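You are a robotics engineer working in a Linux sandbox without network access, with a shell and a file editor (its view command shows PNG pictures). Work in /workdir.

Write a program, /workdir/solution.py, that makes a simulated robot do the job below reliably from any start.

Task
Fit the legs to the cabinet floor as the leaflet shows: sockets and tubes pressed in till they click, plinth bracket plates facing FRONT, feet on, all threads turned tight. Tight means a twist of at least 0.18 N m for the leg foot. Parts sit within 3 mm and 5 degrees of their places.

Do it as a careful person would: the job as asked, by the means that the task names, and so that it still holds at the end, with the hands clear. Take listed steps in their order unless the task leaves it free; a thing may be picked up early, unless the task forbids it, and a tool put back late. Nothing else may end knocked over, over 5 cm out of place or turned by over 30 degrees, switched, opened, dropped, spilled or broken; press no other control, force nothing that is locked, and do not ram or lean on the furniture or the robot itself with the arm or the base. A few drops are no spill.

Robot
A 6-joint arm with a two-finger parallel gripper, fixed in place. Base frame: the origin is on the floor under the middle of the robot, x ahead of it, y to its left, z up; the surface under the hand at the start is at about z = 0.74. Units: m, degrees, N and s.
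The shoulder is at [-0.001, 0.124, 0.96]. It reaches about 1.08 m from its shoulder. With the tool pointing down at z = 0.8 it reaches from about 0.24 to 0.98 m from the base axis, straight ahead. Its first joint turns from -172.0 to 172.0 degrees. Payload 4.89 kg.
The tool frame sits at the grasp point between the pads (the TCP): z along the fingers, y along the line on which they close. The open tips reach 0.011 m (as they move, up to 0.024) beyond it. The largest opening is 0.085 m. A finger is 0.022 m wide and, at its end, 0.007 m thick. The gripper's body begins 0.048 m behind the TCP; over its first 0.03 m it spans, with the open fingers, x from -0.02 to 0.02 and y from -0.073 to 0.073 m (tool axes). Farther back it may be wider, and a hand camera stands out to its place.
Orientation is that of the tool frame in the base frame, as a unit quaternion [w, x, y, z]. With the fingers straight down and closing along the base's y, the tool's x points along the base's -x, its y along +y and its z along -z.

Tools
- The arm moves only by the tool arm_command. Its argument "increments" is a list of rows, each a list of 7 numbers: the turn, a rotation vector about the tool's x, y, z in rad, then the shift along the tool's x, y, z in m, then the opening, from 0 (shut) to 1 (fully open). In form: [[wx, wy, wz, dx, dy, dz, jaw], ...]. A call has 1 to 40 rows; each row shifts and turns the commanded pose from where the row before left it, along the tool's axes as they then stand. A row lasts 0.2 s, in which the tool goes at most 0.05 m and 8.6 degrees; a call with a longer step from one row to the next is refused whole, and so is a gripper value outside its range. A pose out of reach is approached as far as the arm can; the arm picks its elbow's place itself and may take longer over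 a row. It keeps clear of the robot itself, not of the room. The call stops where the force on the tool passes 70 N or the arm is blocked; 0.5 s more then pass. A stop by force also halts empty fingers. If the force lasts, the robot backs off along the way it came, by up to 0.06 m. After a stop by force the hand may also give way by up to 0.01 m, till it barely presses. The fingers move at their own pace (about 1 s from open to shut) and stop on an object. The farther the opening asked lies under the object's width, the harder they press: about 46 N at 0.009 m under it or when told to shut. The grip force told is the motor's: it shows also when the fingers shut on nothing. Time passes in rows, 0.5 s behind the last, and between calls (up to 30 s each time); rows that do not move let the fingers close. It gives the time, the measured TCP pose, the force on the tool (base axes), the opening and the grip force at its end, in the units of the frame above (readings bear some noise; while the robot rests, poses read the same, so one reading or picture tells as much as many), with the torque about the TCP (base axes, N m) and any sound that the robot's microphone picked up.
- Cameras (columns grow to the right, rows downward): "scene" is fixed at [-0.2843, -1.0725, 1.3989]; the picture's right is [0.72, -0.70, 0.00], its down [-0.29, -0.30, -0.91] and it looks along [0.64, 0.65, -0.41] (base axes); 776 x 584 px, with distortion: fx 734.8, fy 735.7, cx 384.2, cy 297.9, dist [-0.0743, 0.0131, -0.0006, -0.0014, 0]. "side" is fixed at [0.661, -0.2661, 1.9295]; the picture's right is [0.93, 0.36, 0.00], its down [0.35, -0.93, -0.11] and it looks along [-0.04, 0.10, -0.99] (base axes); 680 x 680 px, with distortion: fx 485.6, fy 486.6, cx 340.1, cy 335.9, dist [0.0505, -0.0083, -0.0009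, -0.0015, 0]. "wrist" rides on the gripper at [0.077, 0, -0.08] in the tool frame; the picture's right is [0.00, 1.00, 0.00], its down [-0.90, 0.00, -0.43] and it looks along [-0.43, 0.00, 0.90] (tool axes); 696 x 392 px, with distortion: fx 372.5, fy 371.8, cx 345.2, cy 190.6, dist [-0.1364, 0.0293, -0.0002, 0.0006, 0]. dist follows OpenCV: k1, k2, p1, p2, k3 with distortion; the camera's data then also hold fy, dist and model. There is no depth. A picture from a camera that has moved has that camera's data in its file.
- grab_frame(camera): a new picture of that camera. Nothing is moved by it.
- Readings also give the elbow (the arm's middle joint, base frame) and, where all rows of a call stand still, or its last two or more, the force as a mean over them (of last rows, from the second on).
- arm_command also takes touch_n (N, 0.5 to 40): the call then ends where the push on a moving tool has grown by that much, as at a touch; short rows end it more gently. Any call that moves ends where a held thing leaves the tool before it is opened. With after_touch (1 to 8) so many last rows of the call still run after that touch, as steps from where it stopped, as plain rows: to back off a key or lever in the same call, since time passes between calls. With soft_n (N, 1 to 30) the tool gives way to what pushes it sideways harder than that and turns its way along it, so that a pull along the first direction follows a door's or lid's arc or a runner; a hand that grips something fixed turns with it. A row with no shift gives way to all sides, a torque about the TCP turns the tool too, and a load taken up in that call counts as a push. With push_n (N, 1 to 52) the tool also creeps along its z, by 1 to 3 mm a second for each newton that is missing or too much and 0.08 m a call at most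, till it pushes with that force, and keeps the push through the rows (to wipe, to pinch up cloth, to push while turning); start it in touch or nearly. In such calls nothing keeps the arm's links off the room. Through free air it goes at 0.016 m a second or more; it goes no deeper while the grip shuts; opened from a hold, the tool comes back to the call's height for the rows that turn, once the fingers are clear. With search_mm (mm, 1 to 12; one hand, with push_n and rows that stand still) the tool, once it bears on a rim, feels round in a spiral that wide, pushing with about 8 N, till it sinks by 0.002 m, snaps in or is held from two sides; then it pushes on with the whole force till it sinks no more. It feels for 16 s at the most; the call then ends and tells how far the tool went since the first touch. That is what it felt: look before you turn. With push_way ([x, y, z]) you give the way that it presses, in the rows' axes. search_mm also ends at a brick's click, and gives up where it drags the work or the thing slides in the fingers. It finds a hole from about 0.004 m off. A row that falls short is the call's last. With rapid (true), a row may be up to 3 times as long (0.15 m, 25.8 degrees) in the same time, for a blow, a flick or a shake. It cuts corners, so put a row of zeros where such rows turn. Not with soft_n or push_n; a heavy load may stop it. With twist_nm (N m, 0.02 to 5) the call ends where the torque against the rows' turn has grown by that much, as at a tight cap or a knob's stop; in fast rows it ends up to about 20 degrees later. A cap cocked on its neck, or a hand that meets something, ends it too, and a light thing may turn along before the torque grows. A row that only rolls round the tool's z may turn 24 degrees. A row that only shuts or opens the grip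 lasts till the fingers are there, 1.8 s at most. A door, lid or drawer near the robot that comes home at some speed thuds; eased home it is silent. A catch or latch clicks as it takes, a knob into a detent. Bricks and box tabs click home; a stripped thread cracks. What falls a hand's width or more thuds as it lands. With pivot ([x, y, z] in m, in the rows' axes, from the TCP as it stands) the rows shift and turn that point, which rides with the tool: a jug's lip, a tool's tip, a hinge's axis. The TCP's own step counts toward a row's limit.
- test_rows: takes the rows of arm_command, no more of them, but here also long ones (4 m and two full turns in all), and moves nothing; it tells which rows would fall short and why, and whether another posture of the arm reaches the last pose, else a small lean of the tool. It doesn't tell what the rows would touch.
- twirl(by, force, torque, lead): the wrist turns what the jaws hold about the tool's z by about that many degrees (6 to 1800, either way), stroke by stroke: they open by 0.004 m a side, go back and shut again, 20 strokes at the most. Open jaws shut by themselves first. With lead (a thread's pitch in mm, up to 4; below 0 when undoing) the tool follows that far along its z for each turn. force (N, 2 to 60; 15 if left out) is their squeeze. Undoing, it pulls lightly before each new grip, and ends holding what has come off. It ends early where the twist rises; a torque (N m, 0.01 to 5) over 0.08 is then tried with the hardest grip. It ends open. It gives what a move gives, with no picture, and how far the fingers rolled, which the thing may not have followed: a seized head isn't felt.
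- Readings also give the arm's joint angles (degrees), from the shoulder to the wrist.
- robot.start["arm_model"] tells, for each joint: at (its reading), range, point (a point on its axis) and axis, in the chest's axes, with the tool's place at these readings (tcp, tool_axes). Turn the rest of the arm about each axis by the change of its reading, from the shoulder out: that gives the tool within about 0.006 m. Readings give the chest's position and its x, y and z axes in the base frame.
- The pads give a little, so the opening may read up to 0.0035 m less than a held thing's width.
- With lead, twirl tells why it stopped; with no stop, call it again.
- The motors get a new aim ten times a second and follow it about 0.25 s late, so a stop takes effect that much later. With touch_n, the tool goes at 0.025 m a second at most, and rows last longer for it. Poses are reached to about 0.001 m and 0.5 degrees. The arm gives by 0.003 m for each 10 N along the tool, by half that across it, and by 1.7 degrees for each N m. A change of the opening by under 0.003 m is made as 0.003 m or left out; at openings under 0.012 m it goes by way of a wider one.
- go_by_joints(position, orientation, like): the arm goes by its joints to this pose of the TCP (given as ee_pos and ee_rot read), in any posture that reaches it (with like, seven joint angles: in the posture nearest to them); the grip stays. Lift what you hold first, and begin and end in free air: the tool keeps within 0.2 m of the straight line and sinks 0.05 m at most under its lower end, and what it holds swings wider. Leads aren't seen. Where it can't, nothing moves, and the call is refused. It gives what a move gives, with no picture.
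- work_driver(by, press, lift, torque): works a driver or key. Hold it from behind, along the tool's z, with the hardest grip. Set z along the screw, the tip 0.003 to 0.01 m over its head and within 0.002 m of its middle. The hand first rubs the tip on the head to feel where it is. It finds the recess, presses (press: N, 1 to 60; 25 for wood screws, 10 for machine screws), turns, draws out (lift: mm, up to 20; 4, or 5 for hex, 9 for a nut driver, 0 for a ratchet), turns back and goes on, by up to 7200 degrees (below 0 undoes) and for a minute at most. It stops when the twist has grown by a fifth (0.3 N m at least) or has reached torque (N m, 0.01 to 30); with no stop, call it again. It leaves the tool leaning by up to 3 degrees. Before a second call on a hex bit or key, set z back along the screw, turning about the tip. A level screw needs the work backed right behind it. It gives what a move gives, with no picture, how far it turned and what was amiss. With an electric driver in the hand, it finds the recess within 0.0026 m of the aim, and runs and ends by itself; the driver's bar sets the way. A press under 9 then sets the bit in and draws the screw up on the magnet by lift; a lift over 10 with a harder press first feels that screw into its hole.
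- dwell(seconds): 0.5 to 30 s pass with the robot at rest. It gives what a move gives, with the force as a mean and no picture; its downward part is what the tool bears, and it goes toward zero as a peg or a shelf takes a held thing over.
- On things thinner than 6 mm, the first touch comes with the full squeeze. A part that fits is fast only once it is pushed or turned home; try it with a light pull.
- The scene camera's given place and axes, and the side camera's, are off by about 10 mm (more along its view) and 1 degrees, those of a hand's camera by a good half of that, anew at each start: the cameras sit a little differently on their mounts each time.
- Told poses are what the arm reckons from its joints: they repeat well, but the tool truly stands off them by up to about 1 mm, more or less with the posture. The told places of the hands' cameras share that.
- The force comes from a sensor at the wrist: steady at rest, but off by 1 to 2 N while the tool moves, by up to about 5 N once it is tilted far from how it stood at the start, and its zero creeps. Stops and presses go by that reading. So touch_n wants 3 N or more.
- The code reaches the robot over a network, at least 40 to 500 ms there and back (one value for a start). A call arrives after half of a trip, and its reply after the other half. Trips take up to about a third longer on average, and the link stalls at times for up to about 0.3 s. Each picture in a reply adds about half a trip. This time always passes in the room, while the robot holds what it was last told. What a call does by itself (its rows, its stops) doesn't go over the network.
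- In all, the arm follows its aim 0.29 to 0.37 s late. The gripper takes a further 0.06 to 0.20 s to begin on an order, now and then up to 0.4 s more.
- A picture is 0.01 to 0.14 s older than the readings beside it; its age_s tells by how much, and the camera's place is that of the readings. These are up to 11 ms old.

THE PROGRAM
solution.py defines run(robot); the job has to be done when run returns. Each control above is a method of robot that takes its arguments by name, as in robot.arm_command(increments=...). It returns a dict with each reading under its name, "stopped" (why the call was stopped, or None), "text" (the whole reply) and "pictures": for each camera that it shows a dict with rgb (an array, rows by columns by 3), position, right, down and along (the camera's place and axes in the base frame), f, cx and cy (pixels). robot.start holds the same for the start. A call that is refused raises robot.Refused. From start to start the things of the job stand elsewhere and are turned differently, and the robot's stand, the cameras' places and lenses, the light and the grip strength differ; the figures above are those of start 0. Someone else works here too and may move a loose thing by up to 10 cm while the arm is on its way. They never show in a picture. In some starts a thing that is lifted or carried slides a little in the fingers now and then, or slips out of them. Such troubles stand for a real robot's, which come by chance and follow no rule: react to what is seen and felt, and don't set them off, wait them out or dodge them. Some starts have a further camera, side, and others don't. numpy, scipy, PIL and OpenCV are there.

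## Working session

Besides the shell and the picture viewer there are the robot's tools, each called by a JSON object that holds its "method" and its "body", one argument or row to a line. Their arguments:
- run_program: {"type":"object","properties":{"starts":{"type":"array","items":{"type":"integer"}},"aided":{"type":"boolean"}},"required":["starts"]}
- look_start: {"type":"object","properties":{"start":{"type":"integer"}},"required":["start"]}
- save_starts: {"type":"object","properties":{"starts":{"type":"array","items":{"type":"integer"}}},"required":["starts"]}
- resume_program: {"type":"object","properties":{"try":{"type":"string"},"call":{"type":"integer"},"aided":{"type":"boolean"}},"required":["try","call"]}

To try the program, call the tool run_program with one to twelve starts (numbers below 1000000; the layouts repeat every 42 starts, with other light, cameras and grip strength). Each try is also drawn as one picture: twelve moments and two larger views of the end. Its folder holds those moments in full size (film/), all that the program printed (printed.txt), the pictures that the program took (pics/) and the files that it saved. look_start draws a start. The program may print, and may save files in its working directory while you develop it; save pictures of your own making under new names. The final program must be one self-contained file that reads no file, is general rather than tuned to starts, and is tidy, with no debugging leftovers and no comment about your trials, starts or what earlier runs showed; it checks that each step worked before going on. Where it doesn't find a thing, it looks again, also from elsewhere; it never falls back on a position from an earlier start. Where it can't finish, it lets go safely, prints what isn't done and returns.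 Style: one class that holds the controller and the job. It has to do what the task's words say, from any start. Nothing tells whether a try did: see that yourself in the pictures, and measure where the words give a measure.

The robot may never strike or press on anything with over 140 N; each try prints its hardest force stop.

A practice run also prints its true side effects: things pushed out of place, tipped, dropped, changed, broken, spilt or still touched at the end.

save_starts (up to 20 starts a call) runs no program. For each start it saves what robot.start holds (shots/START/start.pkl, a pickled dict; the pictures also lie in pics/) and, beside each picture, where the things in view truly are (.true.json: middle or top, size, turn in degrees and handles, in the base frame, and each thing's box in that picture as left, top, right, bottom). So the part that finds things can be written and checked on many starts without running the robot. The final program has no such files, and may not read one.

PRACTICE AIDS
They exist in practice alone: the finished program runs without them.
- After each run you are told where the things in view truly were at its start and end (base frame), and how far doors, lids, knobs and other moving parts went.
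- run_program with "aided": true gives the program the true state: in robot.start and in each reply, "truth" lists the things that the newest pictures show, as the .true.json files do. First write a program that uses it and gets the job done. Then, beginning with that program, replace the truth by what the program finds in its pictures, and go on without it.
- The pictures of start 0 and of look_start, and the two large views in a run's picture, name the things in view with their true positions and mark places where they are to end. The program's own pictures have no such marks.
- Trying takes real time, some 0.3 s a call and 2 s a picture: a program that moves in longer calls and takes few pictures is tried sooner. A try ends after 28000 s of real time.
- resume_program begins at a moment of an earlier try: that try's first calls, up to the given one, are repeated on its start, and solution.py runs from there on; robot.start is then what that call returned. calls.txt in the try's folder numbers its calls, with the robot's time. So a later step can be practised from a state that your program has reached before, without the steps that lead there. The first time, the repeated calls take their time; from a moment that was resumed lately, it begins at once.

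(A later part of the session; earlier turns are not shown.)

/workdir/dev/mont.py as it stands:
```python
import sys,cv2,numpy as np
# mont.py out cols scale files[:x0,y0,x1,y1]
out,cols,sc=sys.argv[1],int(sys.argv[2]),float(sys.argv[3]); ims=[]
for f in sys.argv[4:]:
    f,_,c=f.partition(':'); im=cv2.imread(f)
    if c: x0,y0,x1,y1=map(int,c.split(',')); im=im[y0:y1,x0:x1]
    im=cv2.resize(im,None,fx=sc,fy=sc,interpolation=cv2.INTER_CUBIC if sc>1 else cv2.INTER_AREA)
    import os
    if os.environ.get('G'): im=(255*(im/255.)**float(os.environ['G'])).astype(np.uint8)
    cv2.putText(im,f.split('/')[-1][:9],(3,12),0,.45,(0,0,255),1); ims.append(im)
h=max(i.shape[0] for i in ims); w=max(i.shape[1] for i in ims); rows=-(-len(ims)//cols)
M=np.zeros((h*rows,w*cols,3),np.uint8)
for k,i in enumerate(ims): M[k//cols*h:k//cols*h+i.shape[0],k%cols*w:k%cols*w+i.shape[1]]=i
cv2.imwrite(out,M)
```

```bash
cd /workdir; grep -v '^   \.' runs/009_start1/log.txt | cut -c1-170 | head -150
```

```text
===== finding the floor call 0
calib True [1.5, -6.0, 3.2] ERR [-1.0, -1.5, 0.0] tilt 0/0 yaw -0.2
stock 8 3 13s b0(85,-371)1436/0.9 b0(85,-258)1429/0.9 f0(201,-272)1703/1.0 f0(28,-464)1376/0.8 f66(-186,-240)1155/0.9 f0(-108,-425)885/0.8 s0(-14,364)1925/1.0 s0(-14,274)
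===== rear left socket call 31
plan socket 1s lean 0 cost 0.0 tilt 0/0 free 9.0 w44 o62
confirm True [0.1, 0.1, -0.0] 4 shows 0.96 ERR [0.1, -1.5, 0.5] tilt 0/0
held socket [0.2, -0.4, -1.1] 1.0 [1.0] like 0.94 ERR [0.1, -1.5, 0.4] tilt 1/1
floor [0.1, 0.3] 0.03 1.0 ERR [-0.9, -1.2, 0.0] tilt 0/0 yaw -0.2
floor [0.1, -0.0] 0.24 1.0 ERR [-1.0, -0.5, 0.0] tilt 0/0 yaw 0.1
inspect socket 0 0.99 [0.3, 0.1, 4.4] lean 0.7 yaw -3.2 shows 0.94 ERR [0.2, -1.3, -0.1] tilt 1/1
top ('socket', 0) 4.5 [('sock', 0.77, -93.0, 1)]
===== rear right socket call 56
plan socket 1s lean 0 cost 0.0 tilt 0/0 free 9.0 w44 o62
confirm True [0.0, -0.0, -0.1] 0 shows 0.96 ERR [-0.2, -1.6, 0.5] tilt 0/0
held socket [-0.6, -0.5, -0.8] 0.8 [0.99] like 0.98 ERR [-0.1, -1.1, 0.6] tilt 1/0
floor [0.8, -0.1] 0.28 1.0 ERR [-0.2, -0.6, 0.0] tilt 0/0 yaw 0.1
floor [0.5, 0.0] 0.28 1.0 ERR [-0.6, -0.5, 0.0] tilt 0/0 yaw 0.1
inspect socket 1 1.0 [0.5, -0.3, 5.3] lean 0.4 yaw -1.8 shows 0.97 ERR [-0.8, -1.6, -0.2] tilt 0/1
top ('socket', 1) 5.3 [('sock', 0.771, -89.0, 1)]
===== front left socket call 77
plan socket 0s lean 0 cost 0.1 tilt 0/0 free 9.0 w44 o62
confirm True [-0.2, 0.2, -0.1] 4 shows 0.96 ERR [-0.1, -1.6, 0.4] tilt 0/0
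held socket [-0.2, -0.5, 0.5] 0.7 [1.0] like 0.97 ERR [-0.5, -1.6, -0.2] tilt 1/0
floor [0.6, 0.2] 0.66 1.0 ERR [-1.4, -2.3, 0.0] tilt 0/0 yaw -0.5
held socket [0.4, -0.1, -0.7] 2.3 [1.0] like 0.97 ERR [-0.3, -1.2, 0.2] tilt 2/3
floor [-0.6, 0.2] 1.13 1.0 ERR [-1.6, -1.3, 0.0] tilt 0/0 yaw -0.1
floor [-0.7, -0.0] 1.52 1.0 ERR [-1.7, -1.5, 0.0] tilt 0/0 yaw -0.7
inspect socket 2 0.99 [0.3, -0.1, 5.1] lean 0.5 yaw 0.1 shows 0.98 ERR [-0.5, -1.5, -0.4] tilt 0/1
top ('socket', 2) 5.4 [('sock', 0.771, -101.0, 0)]
===== front right socket call 111
plan socket 0s lean 0 cost 0.0 tilt 0/0 free 9.0 w44 o62
confirm True [-0.2, 0.7, -0.1] 3 shows 0.96 ERR [0.1, -1.3, 0.4] tilt 0/0
held socket [0.6, -0.5, 0.6] 0.6 [1.0] like 0.97 ERR [-0.1, -0.3, 0.0] tilt 0/0
floor [0.1, 0.5] 1.69 1.0 ERR [-0.9, -1.0, 0.0] tilt 0/0 yaw -0.5
floor [-0.3, 0.1] 1.41 1.0 ERR [-0.3, -1.4, 0.0] tilt 0/0 yaw 0.2
inspect socket 3 1.0 [0.3, -0.1, 4.3] lean 0.7 yaw -2.2 shows 0.98 ERR [-0.2, -1.2, -1.2] tilt 1/1
top ('socket', 3) 4.9 [('sock', 0.771, -92.0, 0)]
===== rear left tube call 135
plan tube 1s lean 0 cost 0.0 tilt 0/0 free 9.0 w34 o52
confirm True [0.0, 0.3, -0.0] 1 shows 0.88 ERR [-0.0, -1.4, 0.5] tilt 0/0
held tube [0.4, -0.5, -0.8] 0.7 [0.94] like 0.90 ERR [0.5, -1.7, 0.3] tilt 0/0
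floor [-0.2, 0.1] 1.39 1.0 ERR [-0.2, -1.4, 0.0] tilt 0/0 yaw 0.2
floor [-0.4, 0.2] 1.38 1.0 ERR [-0.4, -1.3, 0.0] tilt 0/0 yaw 0.2
inspect tube 0 0.91 [-0.3, -0.2, 1.1] lean 0.7 yaw 1.1 shows 0.84 ERR [-0.5, -1.7, -0.4] tilt 1/0
top ('tube', 0) 1.0 [('sock', 0.765, -91.0, 0), ('tube', 0.812, -101.0, 0)]
===== rear right tube call 159
plan tube 0s lean 0 cost 0.0 tilt 0/0 free 9.0 w34 o52
confirm True [-0.2, 0.6, -0.1] 8 shows 0.89 ERR [0.4, -1.7, 0.4] tilt 0/0
held tube [0.8, -0.4, -0.5] 0.5 [0.95] like 0.97 ERR [-0.3, -1.0, 2.2] tilt 1/1
floor [0.1, 0.2] 1.35 1.0 ERR [0.1, -1.3, 0.0] tilt 0/0 yaw 0.2
floor [-0.0, 0.5] 1.33 1.0 ERR [-0.1, -1.0, 0.0] tilt 0/0 yaw 0.2
inspect tube 1 0.97 [0.1, 0.3, 0.9] lean 0.4 yaw 0.5 shows 0.96 ERR [-1.3, -0.9, -0.6] tilt 0/0
top ('tube', 1) 1.1 [('sock', 0.765, -87.0, 0), ('tube', 0.812, -113.0, 0)]
===== front left tube call 180
plan tube 1s lean 89 cost 2.6 tilt 29/59 free 9.0 w34 o52
confirm True [-0.2, 0.7, -0.5] 1 shows 0.95 ERR [0.0, -1.5, -0.5] tilt 90/90
held tube [1.0, -0.5, -0.7] 0.5 [0.99] like 0.97 ERR [-0.4, -1.3, 0.9] tilt 0/1
floor [-0.0, 0.5] 1.33 0.0 ERR [-0.1, -1.0, 0.0] tilt 0/0 yaw 0.2
floor [-1.0, 0.4] 1.33 1.0 ERR [-1.1, -2.1, 0.0] tilt 0/0 yaw 0.1
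inspect tube 2 0.95 [0.3, 0.6, 1.4] lean 1.0 yaw 1.9 shows 0.93 ERR [-1.5, -1.1, -0.1] tilt 1/0
top ('tube', 2) 1.2 [('tube', 0.812, -19.0, 0), ('sock', 0.766, -101.0, 0)]
===== front right tube call 205
plan tube 0s lean 90 cost 2.7 tilt 30/59 free 9.0 w34 o52
confirm True [-0.2, 0.4, -0.1] 0 shows 0.98 ERR [0.4, -1.4, -0.0] tilt 90/90
held tube [0.4, -0.5, 1.7] 0.6 [0.91] like 0.89 ERR [-0.9, -2.0, 0.8] tilt 1/0
floor [-1.0, 0.4] 1.33 0.0 ERR [-1.1, -2.1, 0.0] tilt 0/0 yaw 0.1
floor [0.0, -0.0] 1.30 1.0 ERR [-1.0, -0.5, 0.0] tilt 0/0 yaw 0.1
inspect tube 3 0.98 [-0.4, -0.4, 1.2] lean 1.0 yaw 0.1 shows 0.95 ERR [-0.8, -0.5, -0.3] tilt 1/1
top ('tube', 3) 1.0 [('sock', 0.766, -92.0, 0), ('tube', 0.812, 141.0, 0)]
===== front left bracket call 232
plan bracket 0s lean 0 cost 0.4 tilt 0/0 free 9.0 w44 o62
confirm True [-0.3, 0.2, 0.0] 1 shows 0.95 ERR [-0.4, -1.9, 0.1] tilt 0/0 yaw 0.0
held bracket [0.6, -0.5, -1.6] 3.4 [0.98] like 0.96 ERR [-0.1, -1.2, 0.8] tilt 3/0 yaw -0.4
floor [-0.3, -0.6] 1.19 1.0 ERR [-1.3, -1.1, 0.0] tilt 0/0 yaw 0.0
held bracket [-0.2, 0.1, -0.1] 0.2 [0.97] like 0.99 ERR [-0.1, -0.4, 1.2] tilt 0/3 yaw 0.0
floor [-0.3, -0.6] 1.19 0.0 
stock 3 3 3s b0(-280,-379)1314/0.8 b14(90,-254)329/0.6 f0(27,-464)1348/0.9 f0(-108,-425)1276/0.9 f65(-186,-240)1423/0.9
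plan bracket 0s lean 0 cost 0.4 tilt 0/0 free 9.0 w44 o62
confirm True [0.5, -0.1, 0.1] 0 shows 0.96 ERR [-1.0, -0.3, 0.1] tilt 0/0 yaw -0.1
held bracket [0.7, -0.7, 0.2] 3.3 [0.98] like 0.96 ERR [0.0, -1.2, 0.9] tilt 4/0 yaw 0.2
floor [-0.5, -0.7] 1.26 1.0 ERR [-1.5, -1.2, 0.0] tilt 0/0 yaw 0.1
inspect bracket 2 0.92 [0.7, 0.2, 0.0] lean 1.4 yaw 0.0 shows 0.77 ERR [0.2, -1.6, -0.6] tilt 1/0 yaw 0.1
===== front right bracket call 274
plan bracket 0s lean 14 cost 1.2 tilt 4/10 free 9.0 w44 o62
confirm True [-3.6, -0.5, -0.1] 6 shows 0.77 ERR [-3.7, 4.9, 1.7] tilt 21/0 yaw -61.1
TROUBLE the fingers met something on their way to a part ['fit_bracket', 'bring', 'take', 'pinch']
inspect bracket 3 0.29 None
stock 8 3 12s b0(84,-259)1541/0.9 f0(201,-272)1736/1.0 f0(27,-464)1348/0.8 f66(-186,-240)1261/1.0 f0(-108,-425)1033/0.8
plan bracket 0s lean 0 cost 2.4 tilt 0/0 free 9.0 w44 o62
confirm True [-0.1, 0.5, 0.1] 0 shows 0.97 ERR [-1.3, -0.3, 0.1] tilt 0/0 yaw -0.3
held bracket [-0.4, -0.7, -1.5] 3.6 [0.97] like 0.72 ERR [-0.2, -1.5, 0.4] tilt 4/0 yaw 0.0
floor [0.1, -0.5] 1.26 0.98 ERR [-0.9, -1.0, 0.0] tilt 0/0 yaw 0.1
inspect bracket 3 0.93 [0.2, 0.5, 0.2] lean 1.4 yaw 7.4 shows 0.78 ERR [-0.6, -0.8, -0.5] tilt 1/0 yaw 0.5
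inspect bracket 3 0.88 [0.1, -0.4, -0.2] lean 1.5 yaw -1.5 shows 0.79 ERR [-0.7, -0.9, -0.8] tilt 1/0 yaw -0.4
inspect bracket 3 0.92 [0.1, -0.0, 0.2] lean 1.1 yaw 1.6 shows 0.79 ERR [-0.7, -0.8, -0.4] tilt 1/0 yaw 0.7
===== rear left foot call 342
plan foot 1s lean 0 cost 0.0 tilt 0/0 free 9.0 w52 o69
confirm True [-0.2, -0.3, 0.1] 5 shows 0.92 ERR [-1.7, -1.1, 0.1] tilt 0/0
held foot [0.2, -0.4, -0.3] 3.3 [0.88] like 0.89 ERR [-1.2, -1.3, 0.1] tilt 4/1
floor [0.3, -0.2] 1.32 0.91 ERR [-0.8, -0.7, 0.0] tilt 0/0 yaw 0.1
floor [0.3, -0.2] 1.28 1.0 ERR [-0.8, -0.7, 0.0] tilt 0/0 yaw 0.1
inspect foot 0 0.91 [-1.3, -0.4, 18.7] lean 0.3 yaw 1.6 shows 0.94 ERR [-2.6, -1.4, 3.2] tilt 0/1
top ('foot', 0, -160) 15.0 [('sock', 0.766, -92.0, 1), ('tube', 0.811, -101.0, 1), ('foot', 0.876, 173.0, 1)]
top ('foot', 0, -160) 10.3 [('sock', 0.766, -93.0, 0), ('tube', 0.811, -102.0, 0), ('foot', 0.871, -147.0, 0)]
top ('foot', 0, -160) 5.6 [('sock', 0.765, -93.0, 0), ('tube', 0.811, -102.0, 0), ('foot', 0.866, -106.0, 0)]
top ('foot', 0, -160) 1.3 [('sock', 0.766, -94.0, 0), ('tube', 0.811, -103.0, 0), ('foot', 0.862, -66.0, 0)]
===== rear right foot call 408
plan foot 0s lean 0 cost 0.0 tilt 0/0 free 8.5 w52 o69
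confirm True [-0.0, 0.0, 0.1] 6 shows 0.92 ERR [-1.9, -1.3, 0.1] tilt 0/2
held foot [1.0, -0.7, -0.2] 3.5 [0.87, 0.87, 0.87, 0.42, 0.87, 0.88, 0.33, 0.28, 0.36, 0.41, 0.3, 0.3, 0.3, 0.51] like 0.74 ERR [-1.4, -0.4, 0.7] tilt 3/1
floor [0.4, -0.0] 1.25 1.0 ERR [-0.6, -0.5, 0.0] tilt 0/0 yaw 0.1
floor [0.6, 0.2] 1.24 1.0 ERR [-0.4, -0.3, 0.0] tilt 0/0 yaw 0.1
inspect foot 1 0.85 [-1.0, 0.4, 18.0] lean 1.2 yaw -4.9 shows 0.95 ERR [-2.9, -0.3, 3.5] tilt 1/0
top ('foot', 1, -160) 14.7 [('sock', 0.766, -88.0, 0), ('tube', 0.811, -113.0, 0), ('foot', 0.875, 65.0, 0)]
top ('foot', 1, -160) 10.1 [('sock', 0.765, -88.0, 0), ('tube', 0.811, -114.0, 0), ('foot', 0.871, 104.0, 0)]
top ('foot', 1, -160) 5.5 [('sock', 0.765, -89.0, 0), ('tube', 0.811, -115.0, 0), ('foot', 0.866, 145.0, 0)]
top ('foot', 1, -160) 1.4 [('sock', 0.766, -89.0, 0), ('tube', 0.811, -115.0, 0), ('foot', 0.862, -175.0, 0)]
===== front left foot call 476
plan foot 0s lean 0 cost 0.1 tilt 0/0 free 9.0 w52 o69
confirm True [-0.2, 0.4, 0.1] 2 shows 0.93 ERR [-2.3, -1.4, 0.1] tilt 0/0
held foot [0.4, -0.0, -1.5] 3.5 [0.85, 0.83, 0.85, 0.26, 0.84, 0.83, 0.32, 0.28, 0.37, 0.83, 0.36, 0.24, 0.32, 0.32] like 0.81 ERR [-1.4, -0.7, 1.1] tilt 4/1
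floor [0.1, -0.4] 1.28 1.0 ERR [-0.9, -0.9, 0.0] tilt 0/0 yaw 0.1
floor [-0.1, -0.4] 1.24 1.0 ERR [-1.1, -1.9, 0.0] tilt 0/0 yaw 0.1
inspect foot 2 0.92 [-1.5, -0.7, 18.3] lean 0.8 yaw 0.2 shows 0.95 ERR [-3.1, -0.2, 2.8] tilt 1/1
top ('foot', 2, -160) 14.8 [('th b', 0.794, -91.0, 1), ('foot', 0.876, 21.0, 1), ('tube', 0.811, -19.0, 1), ('sock', 0.766, -101.0, 1)]
top ('foot', 2, -160) 10.1 [('th b', 0.794, -92.0, 0), ('foot', 0.871, 61.0, 0), ('tube', 0.811, -20.0, 0), ('sock', 0.766, -101.0, 0)]
top ('foot', 2, -160) 5.8 [('th b', 0.794, -93.0, 0), ('foot', 0.866, 102.0, 0), ('tube', 0.811, -21.0, 0), ('sock', 0.765, -102.0, 0)]
top ('foot', 2, -160) 1.2 [('th b', 0.794, -93.0, 0), ('foot', 0.862, 142.0, 0), ('tube', 0.811, -21.0, 0), ('sock', 0.765, -102.0, 0)]
===== front right foot call 545
plan foot 0s lean 66 cost 1.1 tilt 36/30 free 9.0 w52 o69
confirm True [-0.6, 0.1, -0.1] 0 shows 0.95 ERR [-1.7, -0.3, 0.3] tilt 66/66
held foot [0.1, -0.2, -1.1] 6.4 [0.81, 0.81, 0.79, 0.56, 0.86, 0.86, 0.56, 0.56, 0.84, 0.59, 0.49, 0.4, 0.75, 0.68] like 0.79 ERR [-0.1, -2.0, 1.8] tilt 6/1
floor [0.5, -0.2] 1.24 0.97 ERR [-0.6, -0.7, 0.0] tilt 0/0 yaw 0.1
held foot [-3.5, -0.5, -6.6] 22.1 [0.8, 0.62, 0.81, 0.6, 0.81, 0.52, 0.8, 0.6, 0.83, 0.7, 0.68, 0.48, 0.69, 0.59] like 0.78 ERR [5.1, -6.2, 5.5] tilt 22/7
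floor [0.5, -0.1] 1.25 0.98 ERR [-0.5, -0.6, 0.0] tilt 0/0 yaw 0.1
held foot [2.0, 0.5, 6.4] 18.8 [0.86, 0.72, 0.82, 0.88, 0.8, 0.66, 0.85, 0.85, 0.76, 0.59, 0.82, 0.82, 0.36, 0.3] like 0.78 ERR [1.8, -3.2, -0.2] tilt 19/29
floor [0.4, -0.1] 1.27 1.0 ERR [-0.6, -0.6, 0.0] tilt 0/0 yaw 0.1
held foot [2.8, -0.0, 0.4] 7.2 [0.86, 0.48, 0.86, 0.52, 0.82, 0.71, 0.8, 0.62, 0.79, 0.71, 0.7, 0.39, 0.81, 0.57] like 0.81 ERR [-0.2, -1.6, 2.7] tilt 7/9
floor [0.4, 0.2] 1.26 0.98 ERR [-0.6, -0.3, 0.0] tilt 0/0 yaw 0.1
held foot [1.5, -0.2, 0.2] 3.9 [0.81, 0.54, 0.78, 0.61, 0.79, 0.45, 0.78, 0.62, 0.78, 0.71, 0.68, 0.44, 0.66, 0.62] like 0.78 ERR [-2.1, 0.1, 2.7] tilt 4/3
floor [0.4, 0.1] 1.26 0.97 ERR [-0.6, -0.4, 0.0] tilt 0/0 yaw 0.1
TROUBLE the foot keeps shifting in the fingers ['screw_on', 'bring', 'insert', 'hover']
floor [0.6, -0.3] 1.16 1.0 ERR [-0.4, -0.8, 0.0] tilt 0/0 yaw -0.0
inspect foot 3 0.27 None
stock 8 3 9s f65(-274,-373)597/0.8
plan foot 0s lean 65 cost 1.1 tilt 35/30 free 9.0 w52 o69
confirm True [-0.4, 0.5, 0.0] 2 shows 0.78 ERR [-1.1, 0.9, 0.4] tilt 66/66
held foot [-2.4, -0.3, -1.4] 13.4 [0.8, 0.8, 0.82, 0.81, 0.91, 0.89, 0.56, 0.58, 0.83, 0.89, 0.49, 0.41, 0.71, 0.69] like 0.77 ERR [1.9, -2.8, 1.7] tilt 13/1
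floor [0.2, 0.1] 1.22 1.0 ERR [-0.8, -0.4, 0.0] tilt 0/0 yaw 0.0
held foot [-2.0, -0.3, -4.0] 13.3 [0.87, 0.49, 0.83, 0.54, 0.89, 0.7, 0.79, 0.63, 0.89, 0.7, 0.67, 0.34, 0.78, 0.56] like 0.78 ERR [5.2, -5.9, 2.5] tilt 13/13
```

```bash
cd /workdir; for s in 1 2; do grep -n "push_n\|=====.*\(socket\|tube\)\|snap" runs/009_start$s/log.txt | cut -c1-200 | head -19; done
```

```text
19:===== rear left socket call 31
32:   . 42 t147 2 {'push_n': 9, 'search_mm': 4, 'push_way': [-0.02, -0.0, 1.0]} [0.7548, 0.0345, 0.7912] F [-3.1, -1.5, 8.8] M [-0.04, 0.13, 0.0] o 0.042 47.0   
46:   . 54 t170 10 {'push_n': 52} [0.754, 0.0336, 0.808] F [-12.3, 1.9, 52.2] M [-0.05, 0.59, -0.01] o 0.0295 11.6 snap  
49:===== rear right socket call 56
72:   . 75 t222 10 {'push_n': 52} [0.7544, -0.2382, 0.7862] F [-3.5, -2.2, 17.1] M [0.19, 0.13, -0.01] o 0.0295 0.1 snap  
75:===== front left socket call 77
90:   . 90 t275 2 {'push_n': 9, 'search_mm': 4, 'push_way': [-0.01, 0.0, 1.0]} [0.5833, 0.0332, 0.7952] F [-7.1, -3.2, 10.3] M [-0.03, 0.41, -0.02] o 0.042 41.4   
100:   . 99 t305 2 {'push_n': 9, 'search_mm': 4, 'push_way': [0.03, -0.0, 1.0]} [0.5796, 0.0324, 0.7932] F [-0.9, -4.0, 9.0] M [-0.03, 0.04, -0.01] o 0.042 41.2   
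112:   . 109 t325 10 {'push_n': 52} [0.5812, 0.0311, 0.8065] F [-9.0, 2.6, 52.4] M [0.11, 0.28, -0.02] o 0.0372 20.4 snap  
115:===== front right socket call 111
131:   . 125 t369 2 {'push_n': 9, 'search_mm': 4, 'push_way': [-0.01, 0.0, 1.0]} [0.5871, -0.2364, 0.7936] F [0.3, -0.4, 1.8] M [0.03, 0.1, -0.01] o 0.0415 47.1  stopped in row 2: it sank and bears ag
142:   . 134 t386 10 {'push_n': 52} [0.5865, -0.2382, 0.8086] F [-0.5, -0.3, 3.6] M [0.02, 0.01, 0.01] o 0.0295 0.0 snap stopped in row 5: the force on the tool passed its limit at 70 N (the  
144:===== rear left tube call 135
170:   . 157 t438 10 {'push_n': 52} [0.7511, 0.0352, 0.8821] F [-7.0, 0.6, 50.2] M [0.2, 0.44, -0.01] o 0.0208 4.1 snap  
173:===== rear right tube call 159
196:   . 178 t487 10 {'push_n': 52} [0.7575, -0.2352, 0.8819] F [-6.9, 2.8, 52.4] M [0.27, 0.4, 0.02] o 0.0208 5.0 snap  
199:===== front left tube call 180
214:   . 193 t546 2 {'push_n': 9, 'search_mm': 4, 'push_way': [-0.87, 0.01, 0.5]} [0.5938, 0.031, 0.841] F [-6.4, -4.8, 8.6] M [-0.48, 0.58, 0.26] o 0.0325 47.8   
226:   . 203 t571 10 {'push_n': 52} [0.5809, 0.0311, 0.8814] F [-7.2, 0.1, 52.4] M [0.11, 0.62, -0.02] o 0.0185 6.1 snap  
19:===== rear left socket call 31
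44:   . 52 t122 10 {'push_n': 52} [0.755, -0.0641, 0.808] F [-14.7, 5.7, 52.1] M [0.07, 0.6, -0.02] o 0.0296 10.0 snap  
47:===== rear right socket call 54
72:   . 75 t165 10 {'push_n': 52} [0.755, -0.3343, 0.8078] F [-13.8, 8.4, 55.1] M [0.18, 0.64, -0.02] o 0.03 9.8 snap  
75:===== front left socket call 77
90:   . 90 t202 2 {'push_n': 9, 'search_mm': 4, 'push_way': [-0.01, -0.0, 1.0]} [0.5859, -0.0619, 0.7917] F [1.7, -0.8, 0.2] M [0.02, 0.25, -0.01] o 0.0423 39.8  stopped in row 2: it sank and bears ag
103:   . 101 t219 10 {'push_n': 52} [0.5842, -0.0618, 0.8065] F [-9.3, 5.1, 49.1] M [-0.19, 0.4, -0.05] o 0.0324 3.5 snap  
106:===== front right socket call 103
131:   . 124 t262 10 {'push_n': 52} [0.5831, -0.3332, 0.8052] F [-11.1, 8.3, 52.2] M [0.11, 0.53, -0.06] o 0.0388 18.3 snap  
134:===== rear left tube call 126
161:   . 149 t305 10 {'push_n': 52} [0.7539, -0.0642, 0.8817] F [-8.3, -0.5, 50.6] M [-0.3, 0.71, 0.0] o 0.0188 5.4 snap  
164:===== rear right tube call 151
189:   . 172 t346 10 {'push_n': 52} [0.7534, -0.3338, 0.882] F [-7.0, 3.2, 51.5] M [0.12, 0.75, -0.03] o 0.0128 0.0 snap  
192:===== front left tube call 174
210:   . 189 t401 2 {'push_n': 9, 'search_mm': 4, 'push_way': [0.79, 0.01, 0.61]} [0.5679, -0.0558, 0.8426] F [0.6, 3.4, 5.1] M [0.06, -0.39, 0.03] o 0.034 42.9   
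224:   . 201 t422 10 {'push_n': 52} [0.5851, -0.0632, 0.8819] F [-7.5, 2.2, 52.4] M [0.08, 0.72, -0.02] o 0.0208 4.6 snap  
227:===== front right tube call 203
250:   . 222 t470 10 {'push_n': 52} [0.5875, -0.3308, 0.8706] F [5.7, 8.9, 27.7] M [0.19, 0.08, 0.05] o 0.024 14.7 snap  
```

```bash
cd /workdir; sed -n '19,48p;60,73p;84,100p;126,143p' runs/009_start1/log.txt | cut -c1-175 | sed 's/stopped in row/row/; s/the force on the tool changed by as much as was as.*/touch/'; grep -v '^   \.' runs/009_start2/log.txt | grep -A6 "front left bracket" | cut -c1-170
```

```text
===== rear left socket call 31
plan socket 1s lean 0 cost 0.0 tilt 0/0 free 9.0 w44 o62
   . 32 t103 1  [0.671, 0.3949, 1.0897] F [0.0, -0.5, 0.5] M [0.13, -0.01, 0.0] o 0.0625 0.0   
   . 33 t109 23  [0.56, 0.2636, 0.8706] F [-0.2, 0.1, 1.0] M [0.0, -0.02, 0.0] o 0.0625 0.0   
confirm True [0.1, 0.1, -0.0] 4 shows 0.96 ERR [0.1, -1.5, 0.5] tilt 0/0
   . 35 t114 19 {'touch_n': 6} [0.5604, 0.2637, 0.7946] F [0.3, -0.1, 1.0] M [0.02, 0.05, 0.01] o 0.0625 0.1   
   . 36 t117 1  [0.5604, 0.2637, 0.7946] F [0.2, 0.1, 1.6] M [0.0, 0.03, 0.0] o 0.042 47.2   
   . 37 t119 5  [0.56, 0.2637, 0.8246] F [0.3, 0.4, 0.2] M [-0.06, 0.04, -0.02] o 0.042 47.7   
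   . 38 t124 21  [0.754, 0.033, 0.8274] F [0.8, -0.3, 0.9] M [0.04, 0.12, -0.01] o 0.042 47.0   
held socket [0.2, -0.4, -1.1] 1.0 [1.0] like 0.94 ERR [0.1, -1.5, 0.4] tilt 1/1
floor [0.1, 0.3] 0.03 1.0 ERR [-0.9, -1.2, 0.0] tilt 0/0 yaw -0.2
   . 40 t127 2  [0.7549, 0.0339, 0.8256] F [0.3, 0.0, 0.5] M [-0.01, 0.03, -0.01] o 0.042 46.5   
   . 41 t130 11 {'touch_n': 5} [0.7559, 0.0342, 0.7959] F [0.6, 0.1, 2.3] M [-0.03, 0.08, 0.0] o 0.042 47.1  row 11: the force on the tool changed by as much as was
   . 42 t147 2 {'push_n': 9, 'search_mm': 4, 'push_way': [-0.02, -0.0, 1.0]} [0.7548, 0.0345, 0.7912] F [-3.1, -1.5, 8.8] M [-0.04, 0.13, 0.0] o 0.042 47.0   
   . 43 t149 1  [0.7547, 0.0345, 0.7912] F [0.0, -0.1, 1.1] M [0.02, 0.0, 0.0] o 0.0527 0.1   
   . 44 t152 6  [0.756, 0.036, 0.8382] F [-0.2, -0.1, 0.4] M [0.02, -0.03, -0.02] o 0.0527 0.0   
   . 45 t153 2  [0.7562, 0.0345, 0.8413] F [0.3, -0.1, -0.1] M [0.02, 0.06, -0.02] o 0.0527 0.1   
   . 46 t156 6  [0.7539, 0.0341, 0.8467] F [0.2, -0.3, 0.5] M [0.06, 0.03, -0.01] o 0.0527 0.0   
floor [0.1, -0.0] 0.24 1.0 ERR [-1.0, -0.5, 0.0] tilt 0/0 yaw 0.1
inspect socket 0 0.99 [0.3, 0.1, 4.4] lean 0.7 yaw -3.2 shows 0.94 ERR [0.2, -1.3, -0.1] tilt 1/1
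   . 48 t158 3  [0.7537, 0.033, 0.8329] F [0.2, -0.5, 1.1] M [0.07, 0.02, 0.0] o 0.0527 0.1   
   . 49 t160 1  [0.7537, 0.033, 0.833] F [-0.1, -0.7, 1.2] M [0.1, -0.02, -0.01] o 0.03 0.0   
   . 50 t161 2  [0.7536, 0.0329, 0.8259] F [-0.4, -0.1, 1.3] M [0.03, -0.05, 0.01] o 0.03 0.0   
   . 51 t163 2  [0.7542, 0.0338, 0.8258] F [-0.1, -0.5, 0.8] M [0.08, -0.01, 0.01] o 0.03 0.0   
   . 52 t164 2  [0.7537, 0.0345, 0.8262] F [0.4, -0.5, 1.3] M [0.08, 0.07, 0.0] o 0.03 0.2   
   . 53 t166 6 {'touch_n': 4} [0.7543, 0.0334, 0.8133] F [-0.1, -0.6, 2.1] M [-0.02, 0.01, 0.01] o 0.03 0.1  row 5: the force on the tool changed by as much as was 
top ('socket', 0) 4.5 [('sock', 0.77, -93.0, 1)]
   . 54 t170 10 {'push_n': 52} [0.754, 0.0336, 0.808] F [-12.3, 1.9, 52.2] M [-0.05, 0.59, -0.01] o 0.0295 11.6 snap  
   . 55 t171 3  [0.7541, 0.0334, 0.8242] F [0.3, 0.1, 1.0] M [-0.01, 0.05, -0.02] o 0.0305 0.0  row 3: the held thing left the tool; the commanded pose is  
   . 56 t173 3  [0.7541, 0.0334, 0.8479] F [0.8, -0.2, 0.5] M [0.04, 0.12, -0.03] o 0.0305 0.0   
   . 65 t199 2  [0.7547, -0.2358, 0.8254] F [0.1, -0.1, 0.8] M [0.01, 0.0, 0.0] o 0.044 47.6   
   . 66 t202 10 {'touch_n': 5} [0.755, -0.2358, 0.793] F [2.5, -1.0, -3.4] M [-0.03, -0.01, 0.0] o 0.044 47.4  row 10: the force on the tool changed by as much as w
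   . 67 t205 1  [0.755, -0.2359, 0.793] F [0.7, -0.2, 1.2] M [0.03, 0.11, 0.0] o 0.0555 0.1   
   . 68 t207 6  [0.7548, -0.2356, 0.8456] F [0.2, -0.3, 0.5] M [0.03, 0.03, -0.02] o 0.0555 0.0   
   . 69 t210 10  [0.7554, -0.236, 0.8462] F [0.1, -0.2, 1.2] M [0.04, 0.02, 0.0] o 0.0555 0.2   
floor [0.5, 0.0] 0.28 1.0 ERR [-0.6, -0.5, 0.0] tilt 0/0 yaw 0.1
inspect socket 1 1.0 [0.5, -0.3, 5.3] lean 0.4 yaw -1.8 shows 0.97 ERR [-0.8, -1.6, -0.2] tilt 0/1
   . 71 t212 3  [0.7548, -0.2368, 0.8332] F [0.3, -0.5, 2.3] M [0.08, 0.04, 0.0] o 0.0555 0.1   
   . 72 t214 1  [0.7548, -0.2368, 0.8332] F [0.2, -0.3, 2.3] M [0.05, 0.03, 0.0] o 0.0305 0.2   
   . 73 t216 2  [0.7543, -0.236, 0.8262] F [0.6, -0.1, 1.4] M [0.01, 0.1, -0.01] o 0.0305 0.0   
   . 74 t218 6 {'touch_n': 4} [0.7549, -0.2368, 0.8141] F [0.0, -0.4, 1.3] M [0.05, 0.01, 0.0] o 0.0305 0.0  row 5: the force on the tool changed by as much as was 
top ('socket', 1) 5.3 [('sock', 0.771, -89.0, 1)]
   . 75 t222 10 {'push_n': 52} [0.7544, -0.2382, 0.7862] F [-3.5, -2.2, 17.1] M [0.19, 0.13, -0.01] o 0.0295 0.1 snap  
   . 76 t224 4  [0.755, -0.2363, 0.819] F [0.4, -0.2, 1.1] M [0.02, 0.08, -0.02] o 0.0312 0.0   
held socket [-0.2, -0.5, 0.5] 0.7 [1.0] like 0.97 ERR [-0.5, -1.6, -0.2] tilt 1/0
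floor [0.6, 0.2] 0.66 1.0 ERR [-1.4, -2.3, 0.0] tilt 0/0 yaw -0.5
   . 86 t251 2  [0.5837, 0.0338, 0.8261] F [0.3, -0.4, 0.7] M [0.07, 0.06, 0.0] o 0.0432 46.7   
   . 87 t252 2  [0.5836, 0.0337, 0.8277] F [0.0, -0.7, 0.9] M [0.1, 0.01, -0.01] o 0.0432 46.5   
   . 88 t254 2  [0.5827, 0.0328, 0.8269] F [0.8, -0.4, 0.8] M [0.07, 0.12, -0.02] o 0.0432 46.6   
   . 89 t257 10 {'touch_n': 5} [0.5836, 0.034, 0.7975] F [0.6, -0.1, 2.5] M [0.05, 0.06, -0.01] o 0.0432 46.5  row 10: the force on the tool changed by as much as w
   . 90 t275 2 {'push_n': 9, 'search_mm': 4, 'push_way': [-0.01, 0.0, 1.0]} [0.5833, 0.0332, 0.7952] F [-7.1, -3.2, 10.3] M [-0.03, 0.41, -0.02] o 0.042 41.4   
   . 91 t276 3  [0.5862, 0.0334, 0.8173] F [0.7, -0.2, 0.2] M [0.04, 0.11, -0.01] o 0.042 41.3   
   . 92 t278 2  [0.5832, 0.0333, 0.8203] F [0.3, -0.4, 0.8] M [0.07, 0.05, -0.01] o 0.042 41.4   
   . 93 t280 2  [0.583, 0.0333, 0.827] F [1.1, -0.2, 0.5] M [0.02, 0.16, -0.03] o 0.042 41.5   
held socket [0.4, -0.1, -0.7] 2.3 [1.0] like 0.97 ERR [-0.3, -1.2, 0.2] tilt 2/3
floor [-0.6, 0.2] 1.13 1.0 ERR [-1.6, -1.3, 0.0] tilt 0/0 yaw -0.1
   . 95 t282 2  [0.5808, 0.0333, 0.8267] F [0.3, -0.8, -0.1] M [0.12, 0.06, -0.02] o 0.042 40.9   
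   . 96 t283 2  [0.5811, 0.0328, 0.8259] F [0.6, -0.4, 1.0] M [0.06, 0.1, -0.01] o 0.042 40.5   
   . 97 t285 2  [0.5809, 0.0329, 0.8258] F [0.5, -0.2, 1.0] M [0.02, 0.08, 0.0] o 0.042 41.0   
   . 98 t288 10 {'touch_n': 5} [0.581, 0.0328, 0.7974] F [0.7, -0.1, 1.8] M [0.0, 0.06, -0.01] o 0.042 41.5  row 10: the force on the tool changed by as much as was
   . 99 t305 2 {'push_n': 9, 'search_mm': 4, 'push_way': [0.03, -0.0, 1.0]} [0.5796, 0.0324, 0.7932] F [-0.9, -4.0, 9.0] M [-0.03, 0.04, -0.01] o 0.042 41.2   
floor [0.1, 0.5] 1.69 1.0 ERR [-0.9, -1.0, 0.0] tilt 0/0 yaw -0.5
   . 121 t355 2  [0.5878, -0.2371, 0.8266] F [0.4, -0.6, 0.7] M [0.08, 0.05, -0.01] o 0.0415 47.5   
   . 122 t357 2  [0.5889, -0.2378, 0.8277] F [0.4, -0.3, 0.7] M [0.04, 0.05, -0.01] o 0.0415 47.2   
   . 123 t358 2  [0.5881, -0.2372, 0.8269] F [0.0, -0.1, 0.6] M [0.0, 0.01, -0.01] o 0.0415 47.2   
   . 124 t361 10 {'touch_n': 5} [0.589, -0.2367, 0.7951] F [1.7, -0.9, -3.8] M [0.05, 0.0, 0.0] o 0.0415 46.8  row 10: the force on the tool changed by as much as w
   . 125 t369 2 {'push_n': 9, 'search_mm': 4, 'push_way': [-0.01, 0.0, 1.0]} [0.5871, -0.2364, 0.7936] F [0.3, -0.4, 1.8] M [0.03, 0.1, -0.01] o 0.0415 47.1  row 2:
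   . 126 t371 1  [0.588, -0.2372, 0.7934] F [0.3, 0.0, 0.9] M [0.01, 0.06, -0.01] o 0.0527 0.0   
   . 127 t373 7  [0.5869, -0.2362, 0.8434] F [0.5, -0.3, 1.0] M [0.04, 0.06, -0.02] o 0.0527 0.2   
   . 128 t377 12  [0.5876, -0.2378, 0.8466] F [0.2, -0.3, 1.6] M [0.04, 0.03, 0.0] o 0.0527 0.1   
floor [-0.3, 0.1] 1.41 1.0 ERR [-0.3, -1.4, 0.0] tilt 0/0 yaw 0.2
inspect socket 3 1.0 [0.3, -0.1, 4.3] lean 0.7 yaw -2.2 shows 0.98 ERR [-0.2, -1.2, -1.2] tilt 1/1
   . 130 t379 3  [0.5868, -0.2386, 0.8329] F [0.5, -0.2, 1.7] M [0.04, 0.08, 0.0] o 0.0527 0.1   
   . 131 t381 1  [0.5869, -0.2386, 0.833] F [0.7, 0.1, 1.9] M [-0.01, 0.11, 0.0] o 0.03 0.0   
   . 132 t383 2  [0.5863, -0.2377, 0.8259] F [0.5, -0.4, 2.2] M [0.05, 0.07, -0.01] o 0.03 0.1   
   . 133 t385 6 {'touch_n': 4} [0.5866, -0.2383, 0.8137] F [1.0, -1.0, 2.1] M [0.09, 0.06, 0.0] o 0.03 0.1  row 5: the force on the tool changed by as much as was a
top ('socket', 3) 4.9 [('sock', 0.771, -92.0, 0)]
   . 134 t386 10 {'push_n': 52} [0.5865, -0.2382, 0.8086] F [-0.5, -0.3, 3.6] M [0.02, 0.01, 0.01] o 0.0295 0.0 snap row 5: the force on the tool passed its limit a
   . 135 t388 4  [0.5867, -0.2384, 0.8479] F [-0.1, -0.7, 0.6] M [0.1, -0.01, -0.02] o 0.03 0.1   
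===== front left bracket call 224
plan bracket 1s lean 0 cost 0.4 tilt 0/0 free 9.0 w44 o62
confirm False [0.0, 0.0, 0.0] 0 shows 0.96 ERR [0.8, 1.8, 0.0] tilt 0/0 yaw 0.3
stock 3 3 7s b0(98,-349)1610/0.9 b0(85,-270)1375/0.8 f0(196,-373)1422/0.8 f0(8,-441)1240/0.8 f0(-165,-265)1198/0.8 f0(-185,1)1226/0.8
plan bracket 1s lean 0 cost 0.4 tilt 0/0 free 9.0 w44 o62
confirm False [0.0, 0.0, 0.0] 0 shows 0.97 ERR [0.3, 1.7, 0.0] tilt 0/0 yaw 0.0
stock 3 3 7s b0(98,-349)1571/0.9 b0(85,-270)1224/0.8 f0(196,-372)1417/0.8 f0(-165,-265)1164/0.8 f0(8,-441)1157/0.8 f0(-185,1)1226/0.8
```

```bash
cd /workdir; R=runs/009_start1; python3 dev/mont.py tmp/a.png 3 1.3 $(for f in $(ls $R/d*_held.jpg | sed -n '1p;6p;8p;10p;11p;14p;17p;18p') $(ls $R/d*_inspect.jpg | sed -n '1p;5p;11p;14p'); do echo $f:150,80,550,392; done)
```

```text
(no output)
```

View /workdir/tmp/a.png

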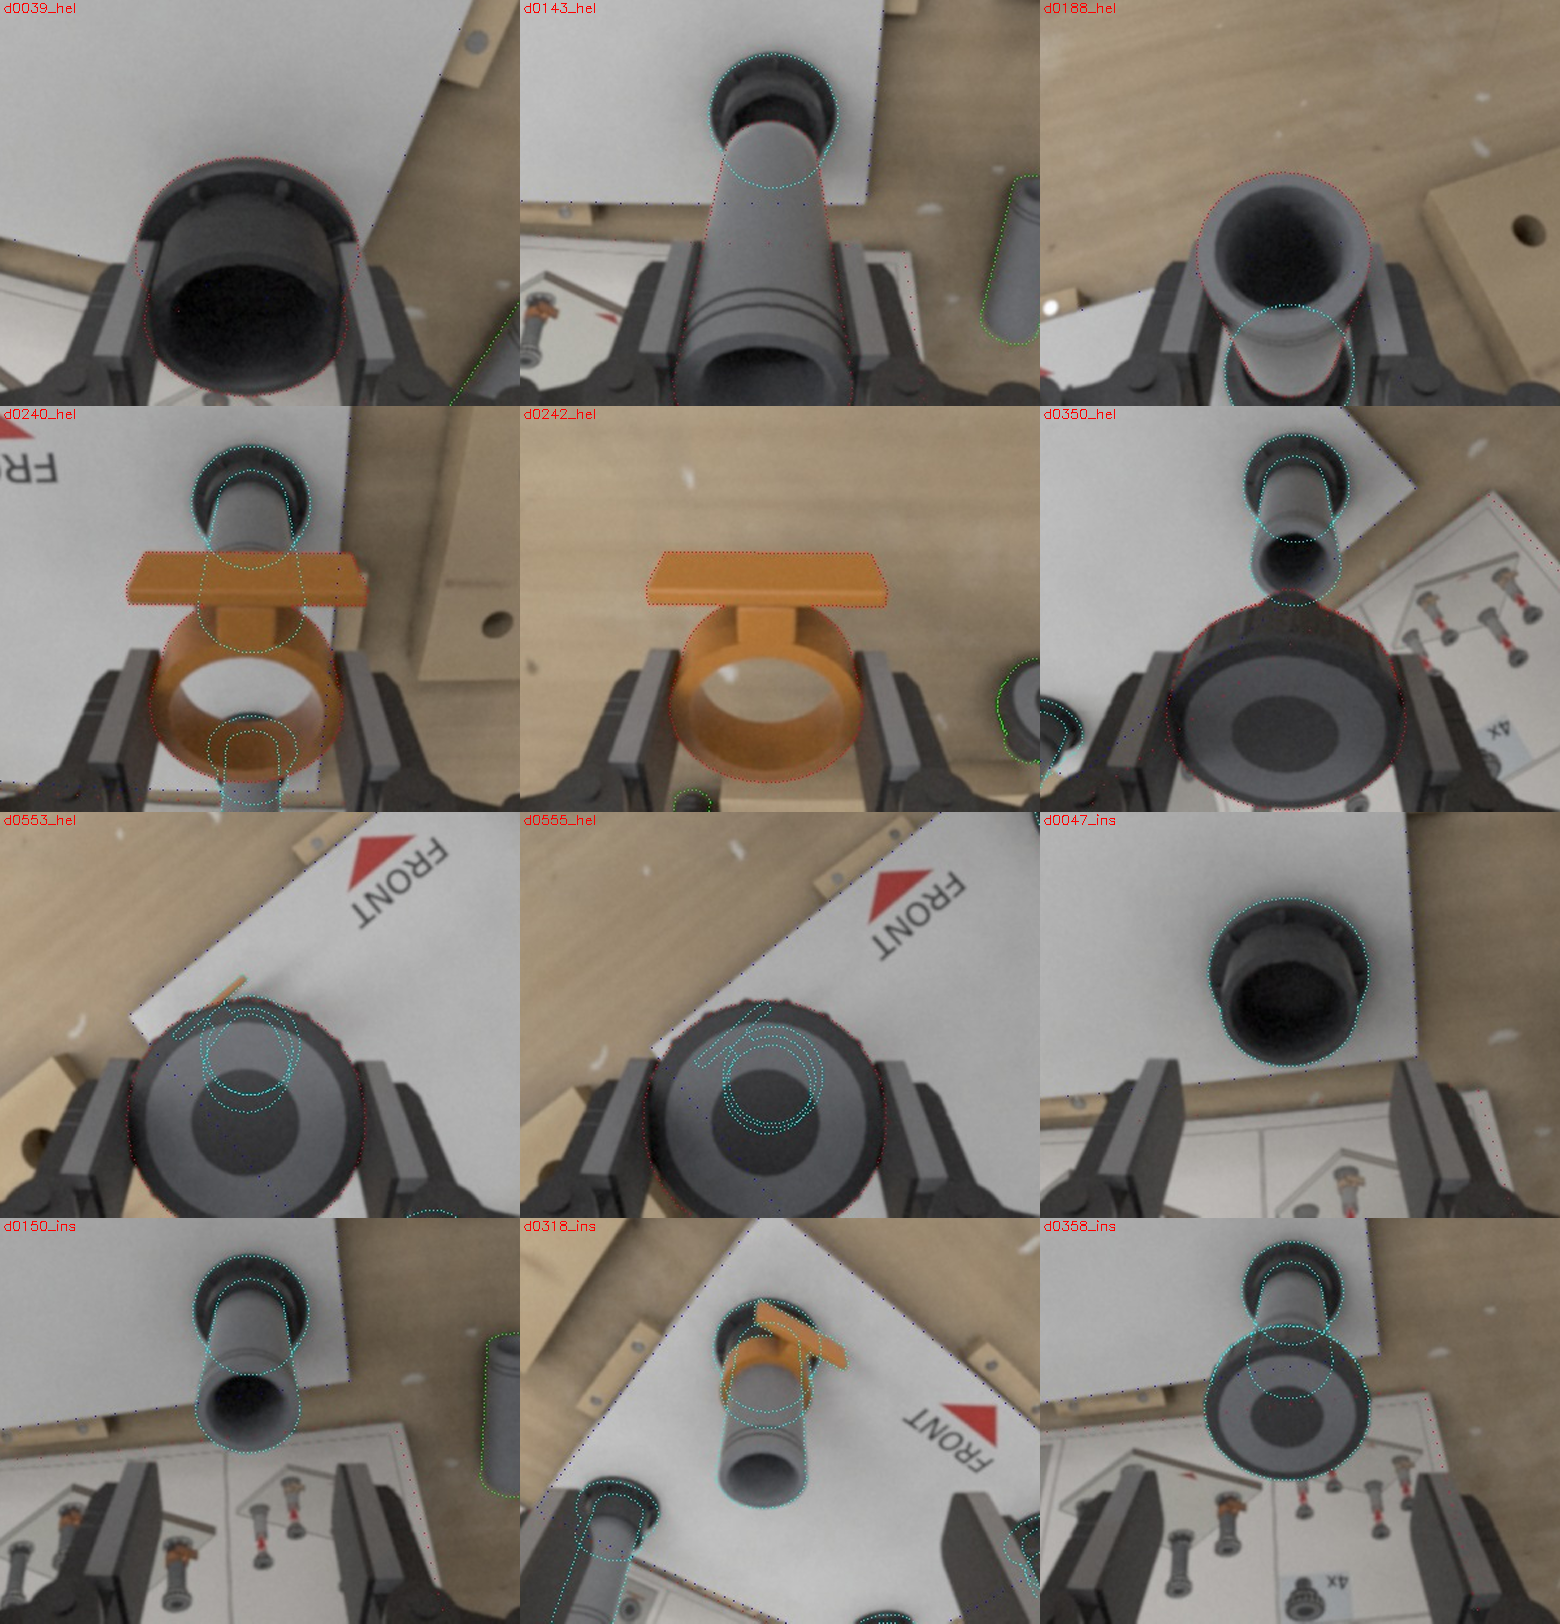

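```bash
cd /workdir; cat > dev/lg.sh <<'E'
#!/bin/bash
# lg.sh run from_call to_call
awk -v a=$2 -v b=$3 '$1=="."{c=$2} c>=a&&c<=b' /workdir/runs/$1/log.txt | sed 's/^   //; s/stopped in row/row/; s/the force on the tool changed by as much.*/touch/; s/, / /g; s/\[0\./[./; s/ 0\./ ./g; s/-0\./-./g' | tr -d "'" | cut -c1-${4:-170}
E
chmod +x dev/lg.sh; grep -B1 twist_nm runs/009_start1/log.txt | grep -v '^--' | sed 's/{.*}//' | cut -c1-130 | head -16; grep -v '^   \.' runs/009_start1/log.txt | sed -n '156,175p' | cut -c1-150;  grep "^   \." runs/009_start1/log.txt | awk '$2>545' | python3 -c "
import sys,re
for l in sys.stdin:
    F=eval(re.search(r'F (\[.*?\])',l).group(1))
    if max(map(abs,F))>5 or 'stopped' in l: print(l.strip()[:190])"|head -20
```

```text
   . 366 t1054 1  [0.7519, 0.035, 0.9017] F [0.4, -0.3, 2.6] M [0.07, 0.05, 0.0] o 0.0535 47.5   
   . 367 t1070 40  [0.7512, 0.035, 0.8969] F [-3.3, 1.7, 10.6] M [0.02, 0.1, 0.04] o 0.0535 48.1   
   . 379 t1101 1  [0.7518, 0.0353, 0.8975] F [1.0, -0.6, 2.1] M [0.1, 0.15, 0.0] o 0.0532 47.6   
   . 380 t1115 40  [0.7515, 0.0358, 0.8929] F [-1.5, 0.3, 10.5] M [0.19, 0.33, 0.04] o 0.0532 48.0   
   . 392 t1147 1  [0.7515, 0.0351, 0.8919] F [-0.8, 1.8, 2.8] M [0.11, 0.1, -0.01] o 0.0527 47.4   
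   . 393 t1163 40  [0.7517, 0.0351, 0.8874] F [-1.2, 1.0, 10.1] M [0.11, 0.21, 0.04] o 0.0527 47.4   
   . 405 t1195 1  [0.7518, 0.0351, 0.8881] F [0.2, -0.1, 1.6] M [0.03, 0.05, 0.01] o 0.0515 47.8   
   . 406 t1201 40  [0.7516, 0.0354, 0.8866] F [0.5, 0.0, 2.5] M [0.05, 0.06, -0.12] o 0.0515 47.5  stopped in row 14: the torque g
   . 434 t1268 1  [0.757, -0.2344, 0.902] F [0.1, -0.2, 4.6] M [0.06, 0.04, 0.02] o 0.0525 47.2   
   . 435 t1279 40  [0.7566, -0.2341, 0.8972] F [-0.7, 0.3, 9.9] M [0.09, 0.1, 0.04] o 0.0525 47.6   
   . 447 t1310 1  [0.7576, -0.2344, 0.8961] F [0.1, 0.2, 1.8] M [-0.01, 0.01, 0.01] o 0.0532 46.3   
   . 448 t1325 40  [0.7578, -0.2339, 0.8918] F [-1.4, 0.7, 9.8] M [0.21, 0.23, 0.05] o 0.0532 47.3   
   . 460 t1357 1  [0.7573, -0.2345, 0.892] F [1.1, -0.2, 4.6] M [0.1, 0.13, 0.0] o 0.0535 48.0   
   . 461 t1371 40  [0.7572, -0.235, 0.8877] F [0.8, 1.6, 8.7] M [0.14, 0.11, 0.06] o 0.0535 47.6   
   . 473 t1404 1  [0.7576, -0.2345, 0.8888] F [-0.1, -0.2, 4.5] M [0.07, 0.02, 0.02] o 0.054 46.7   
   . 474 t1410 40  [0.7569, -0.2345, 0.8872] F [0.0, 0.0, 3.3] M [0.04, 0.02, -0.12] o 0.054 47.7  stopped in row 14: the torque g
held foot [-4.9, -0.0, -5.6] 24.8 [0.81, 0.58, 0.78, 0.53, 0.84, 0.44, 0.78, 0.54, 0.85, 0.65, 0.66, 0.43, 0.76, 0.57] like 0.78 ERR [5.1, -5.6, 4.0] 
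floor [0.3, -0.2] 1.26 0.98 ERR [-0.7, -0.7, 0.0] tilt 0/0 yaw 0.1
TROUBLE the foot keeps shifting in the fingers ['screw_on', 'bring', 'insert', 'hover']
floor [0.6, -0.4] 1.16 0.98 ERR [-0.5, -0.9, 0.0] tilt 0/0 yaw -0.0
inspect foot 3 0.27 None
stock 8 3 8s f66(-285,-380)673/0.8
plan foot 0s lean 66 cost 1.1 tilt 36/30 free 9.0 w52 o69
confirm True [-0.2, 0.3, 0.0] 0 shows 0.85 ERR [-2.0, 0.9, 0.4] tilt 66/66
held foot [-3.2, -0.4, -2.8] 19.0 [0.84, 0.84, 0.77, 0.81, 0.87, 0.86, 0.54, 0.63, 0.82, 0.89, 0.42, 0.37, 0.75, 0.69] like 0.78 ERR [3.3, -3.9, 2.1] 
floor [0.3, -0.2] 1.23 1.0 ERR [-0.7, -0.7, 0.0] tilt 0/0 yaw 0.0
held foot [-0.9, -0.1, -1.0] 4.2 [0.87, 0.5, 0.85, 0.84, 0.83, 0.65, 0.8, 0.44, 0.8, 0.66, 0.81, 0.59, 0.73, 0.53] like 0.78 ERR [4.3, -5.0, 1.4] tilt
floor [0.4, -0.0] 1.25 1.0 ERR [-0.7, -0.5, 0.0] tilt 0/0 yaw 0.1
floor [0.7, -0.3] 1.15 0.98 ERR [-0.4, -1.8, 0.0] tilt 0/0 yaw -0.0
inspect foot 3 0.34 None
stock 8 3 7s 
plan foot 0s None
stock 3 3 0s 
plan foot 0s None
stock 3 3 0s 
plan foot 0s None
. 563 t1684 35 {'touch_n': 4} [0.3839, -0.4823, 0.7909] F [0.2, -0.4, 2.2] M [0.04, 0.01, 0.02] o 0.054 47.9  stopped in row 25: the force on the tool changed by as much as was ask
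. 603 t1799 36 {'touch_n': 4} [0.3835, -0.4806, 0.7918] F [0.0, -0.7, 1.9] M [0.08, -0.01, 0.02] o 0.054 47.2  stopped in row 25: the force on the tool changed by as much as was ask
. 637 t1901 13 {'touch_n': 5} [0.5933, -0.2426, 0.9055] F [1.6, 0.1, 2.8] M [-0.18, -0.09, 0.11] o 0.054 47.5  stopped in row 13: the force on the tool changed by as much as was ask
. 638 t1916 2 {'push_n': 9, 'search_mm': 4, 'push_way': [-0.8, -0.01, 0.6]} [0.5963, -0.241, 0.897] F [2.1, -0.8, 2.9] M [-0.23, -0.08, 0.16] o 0.054 48.0  stopped in row 2: it sank and bear
```

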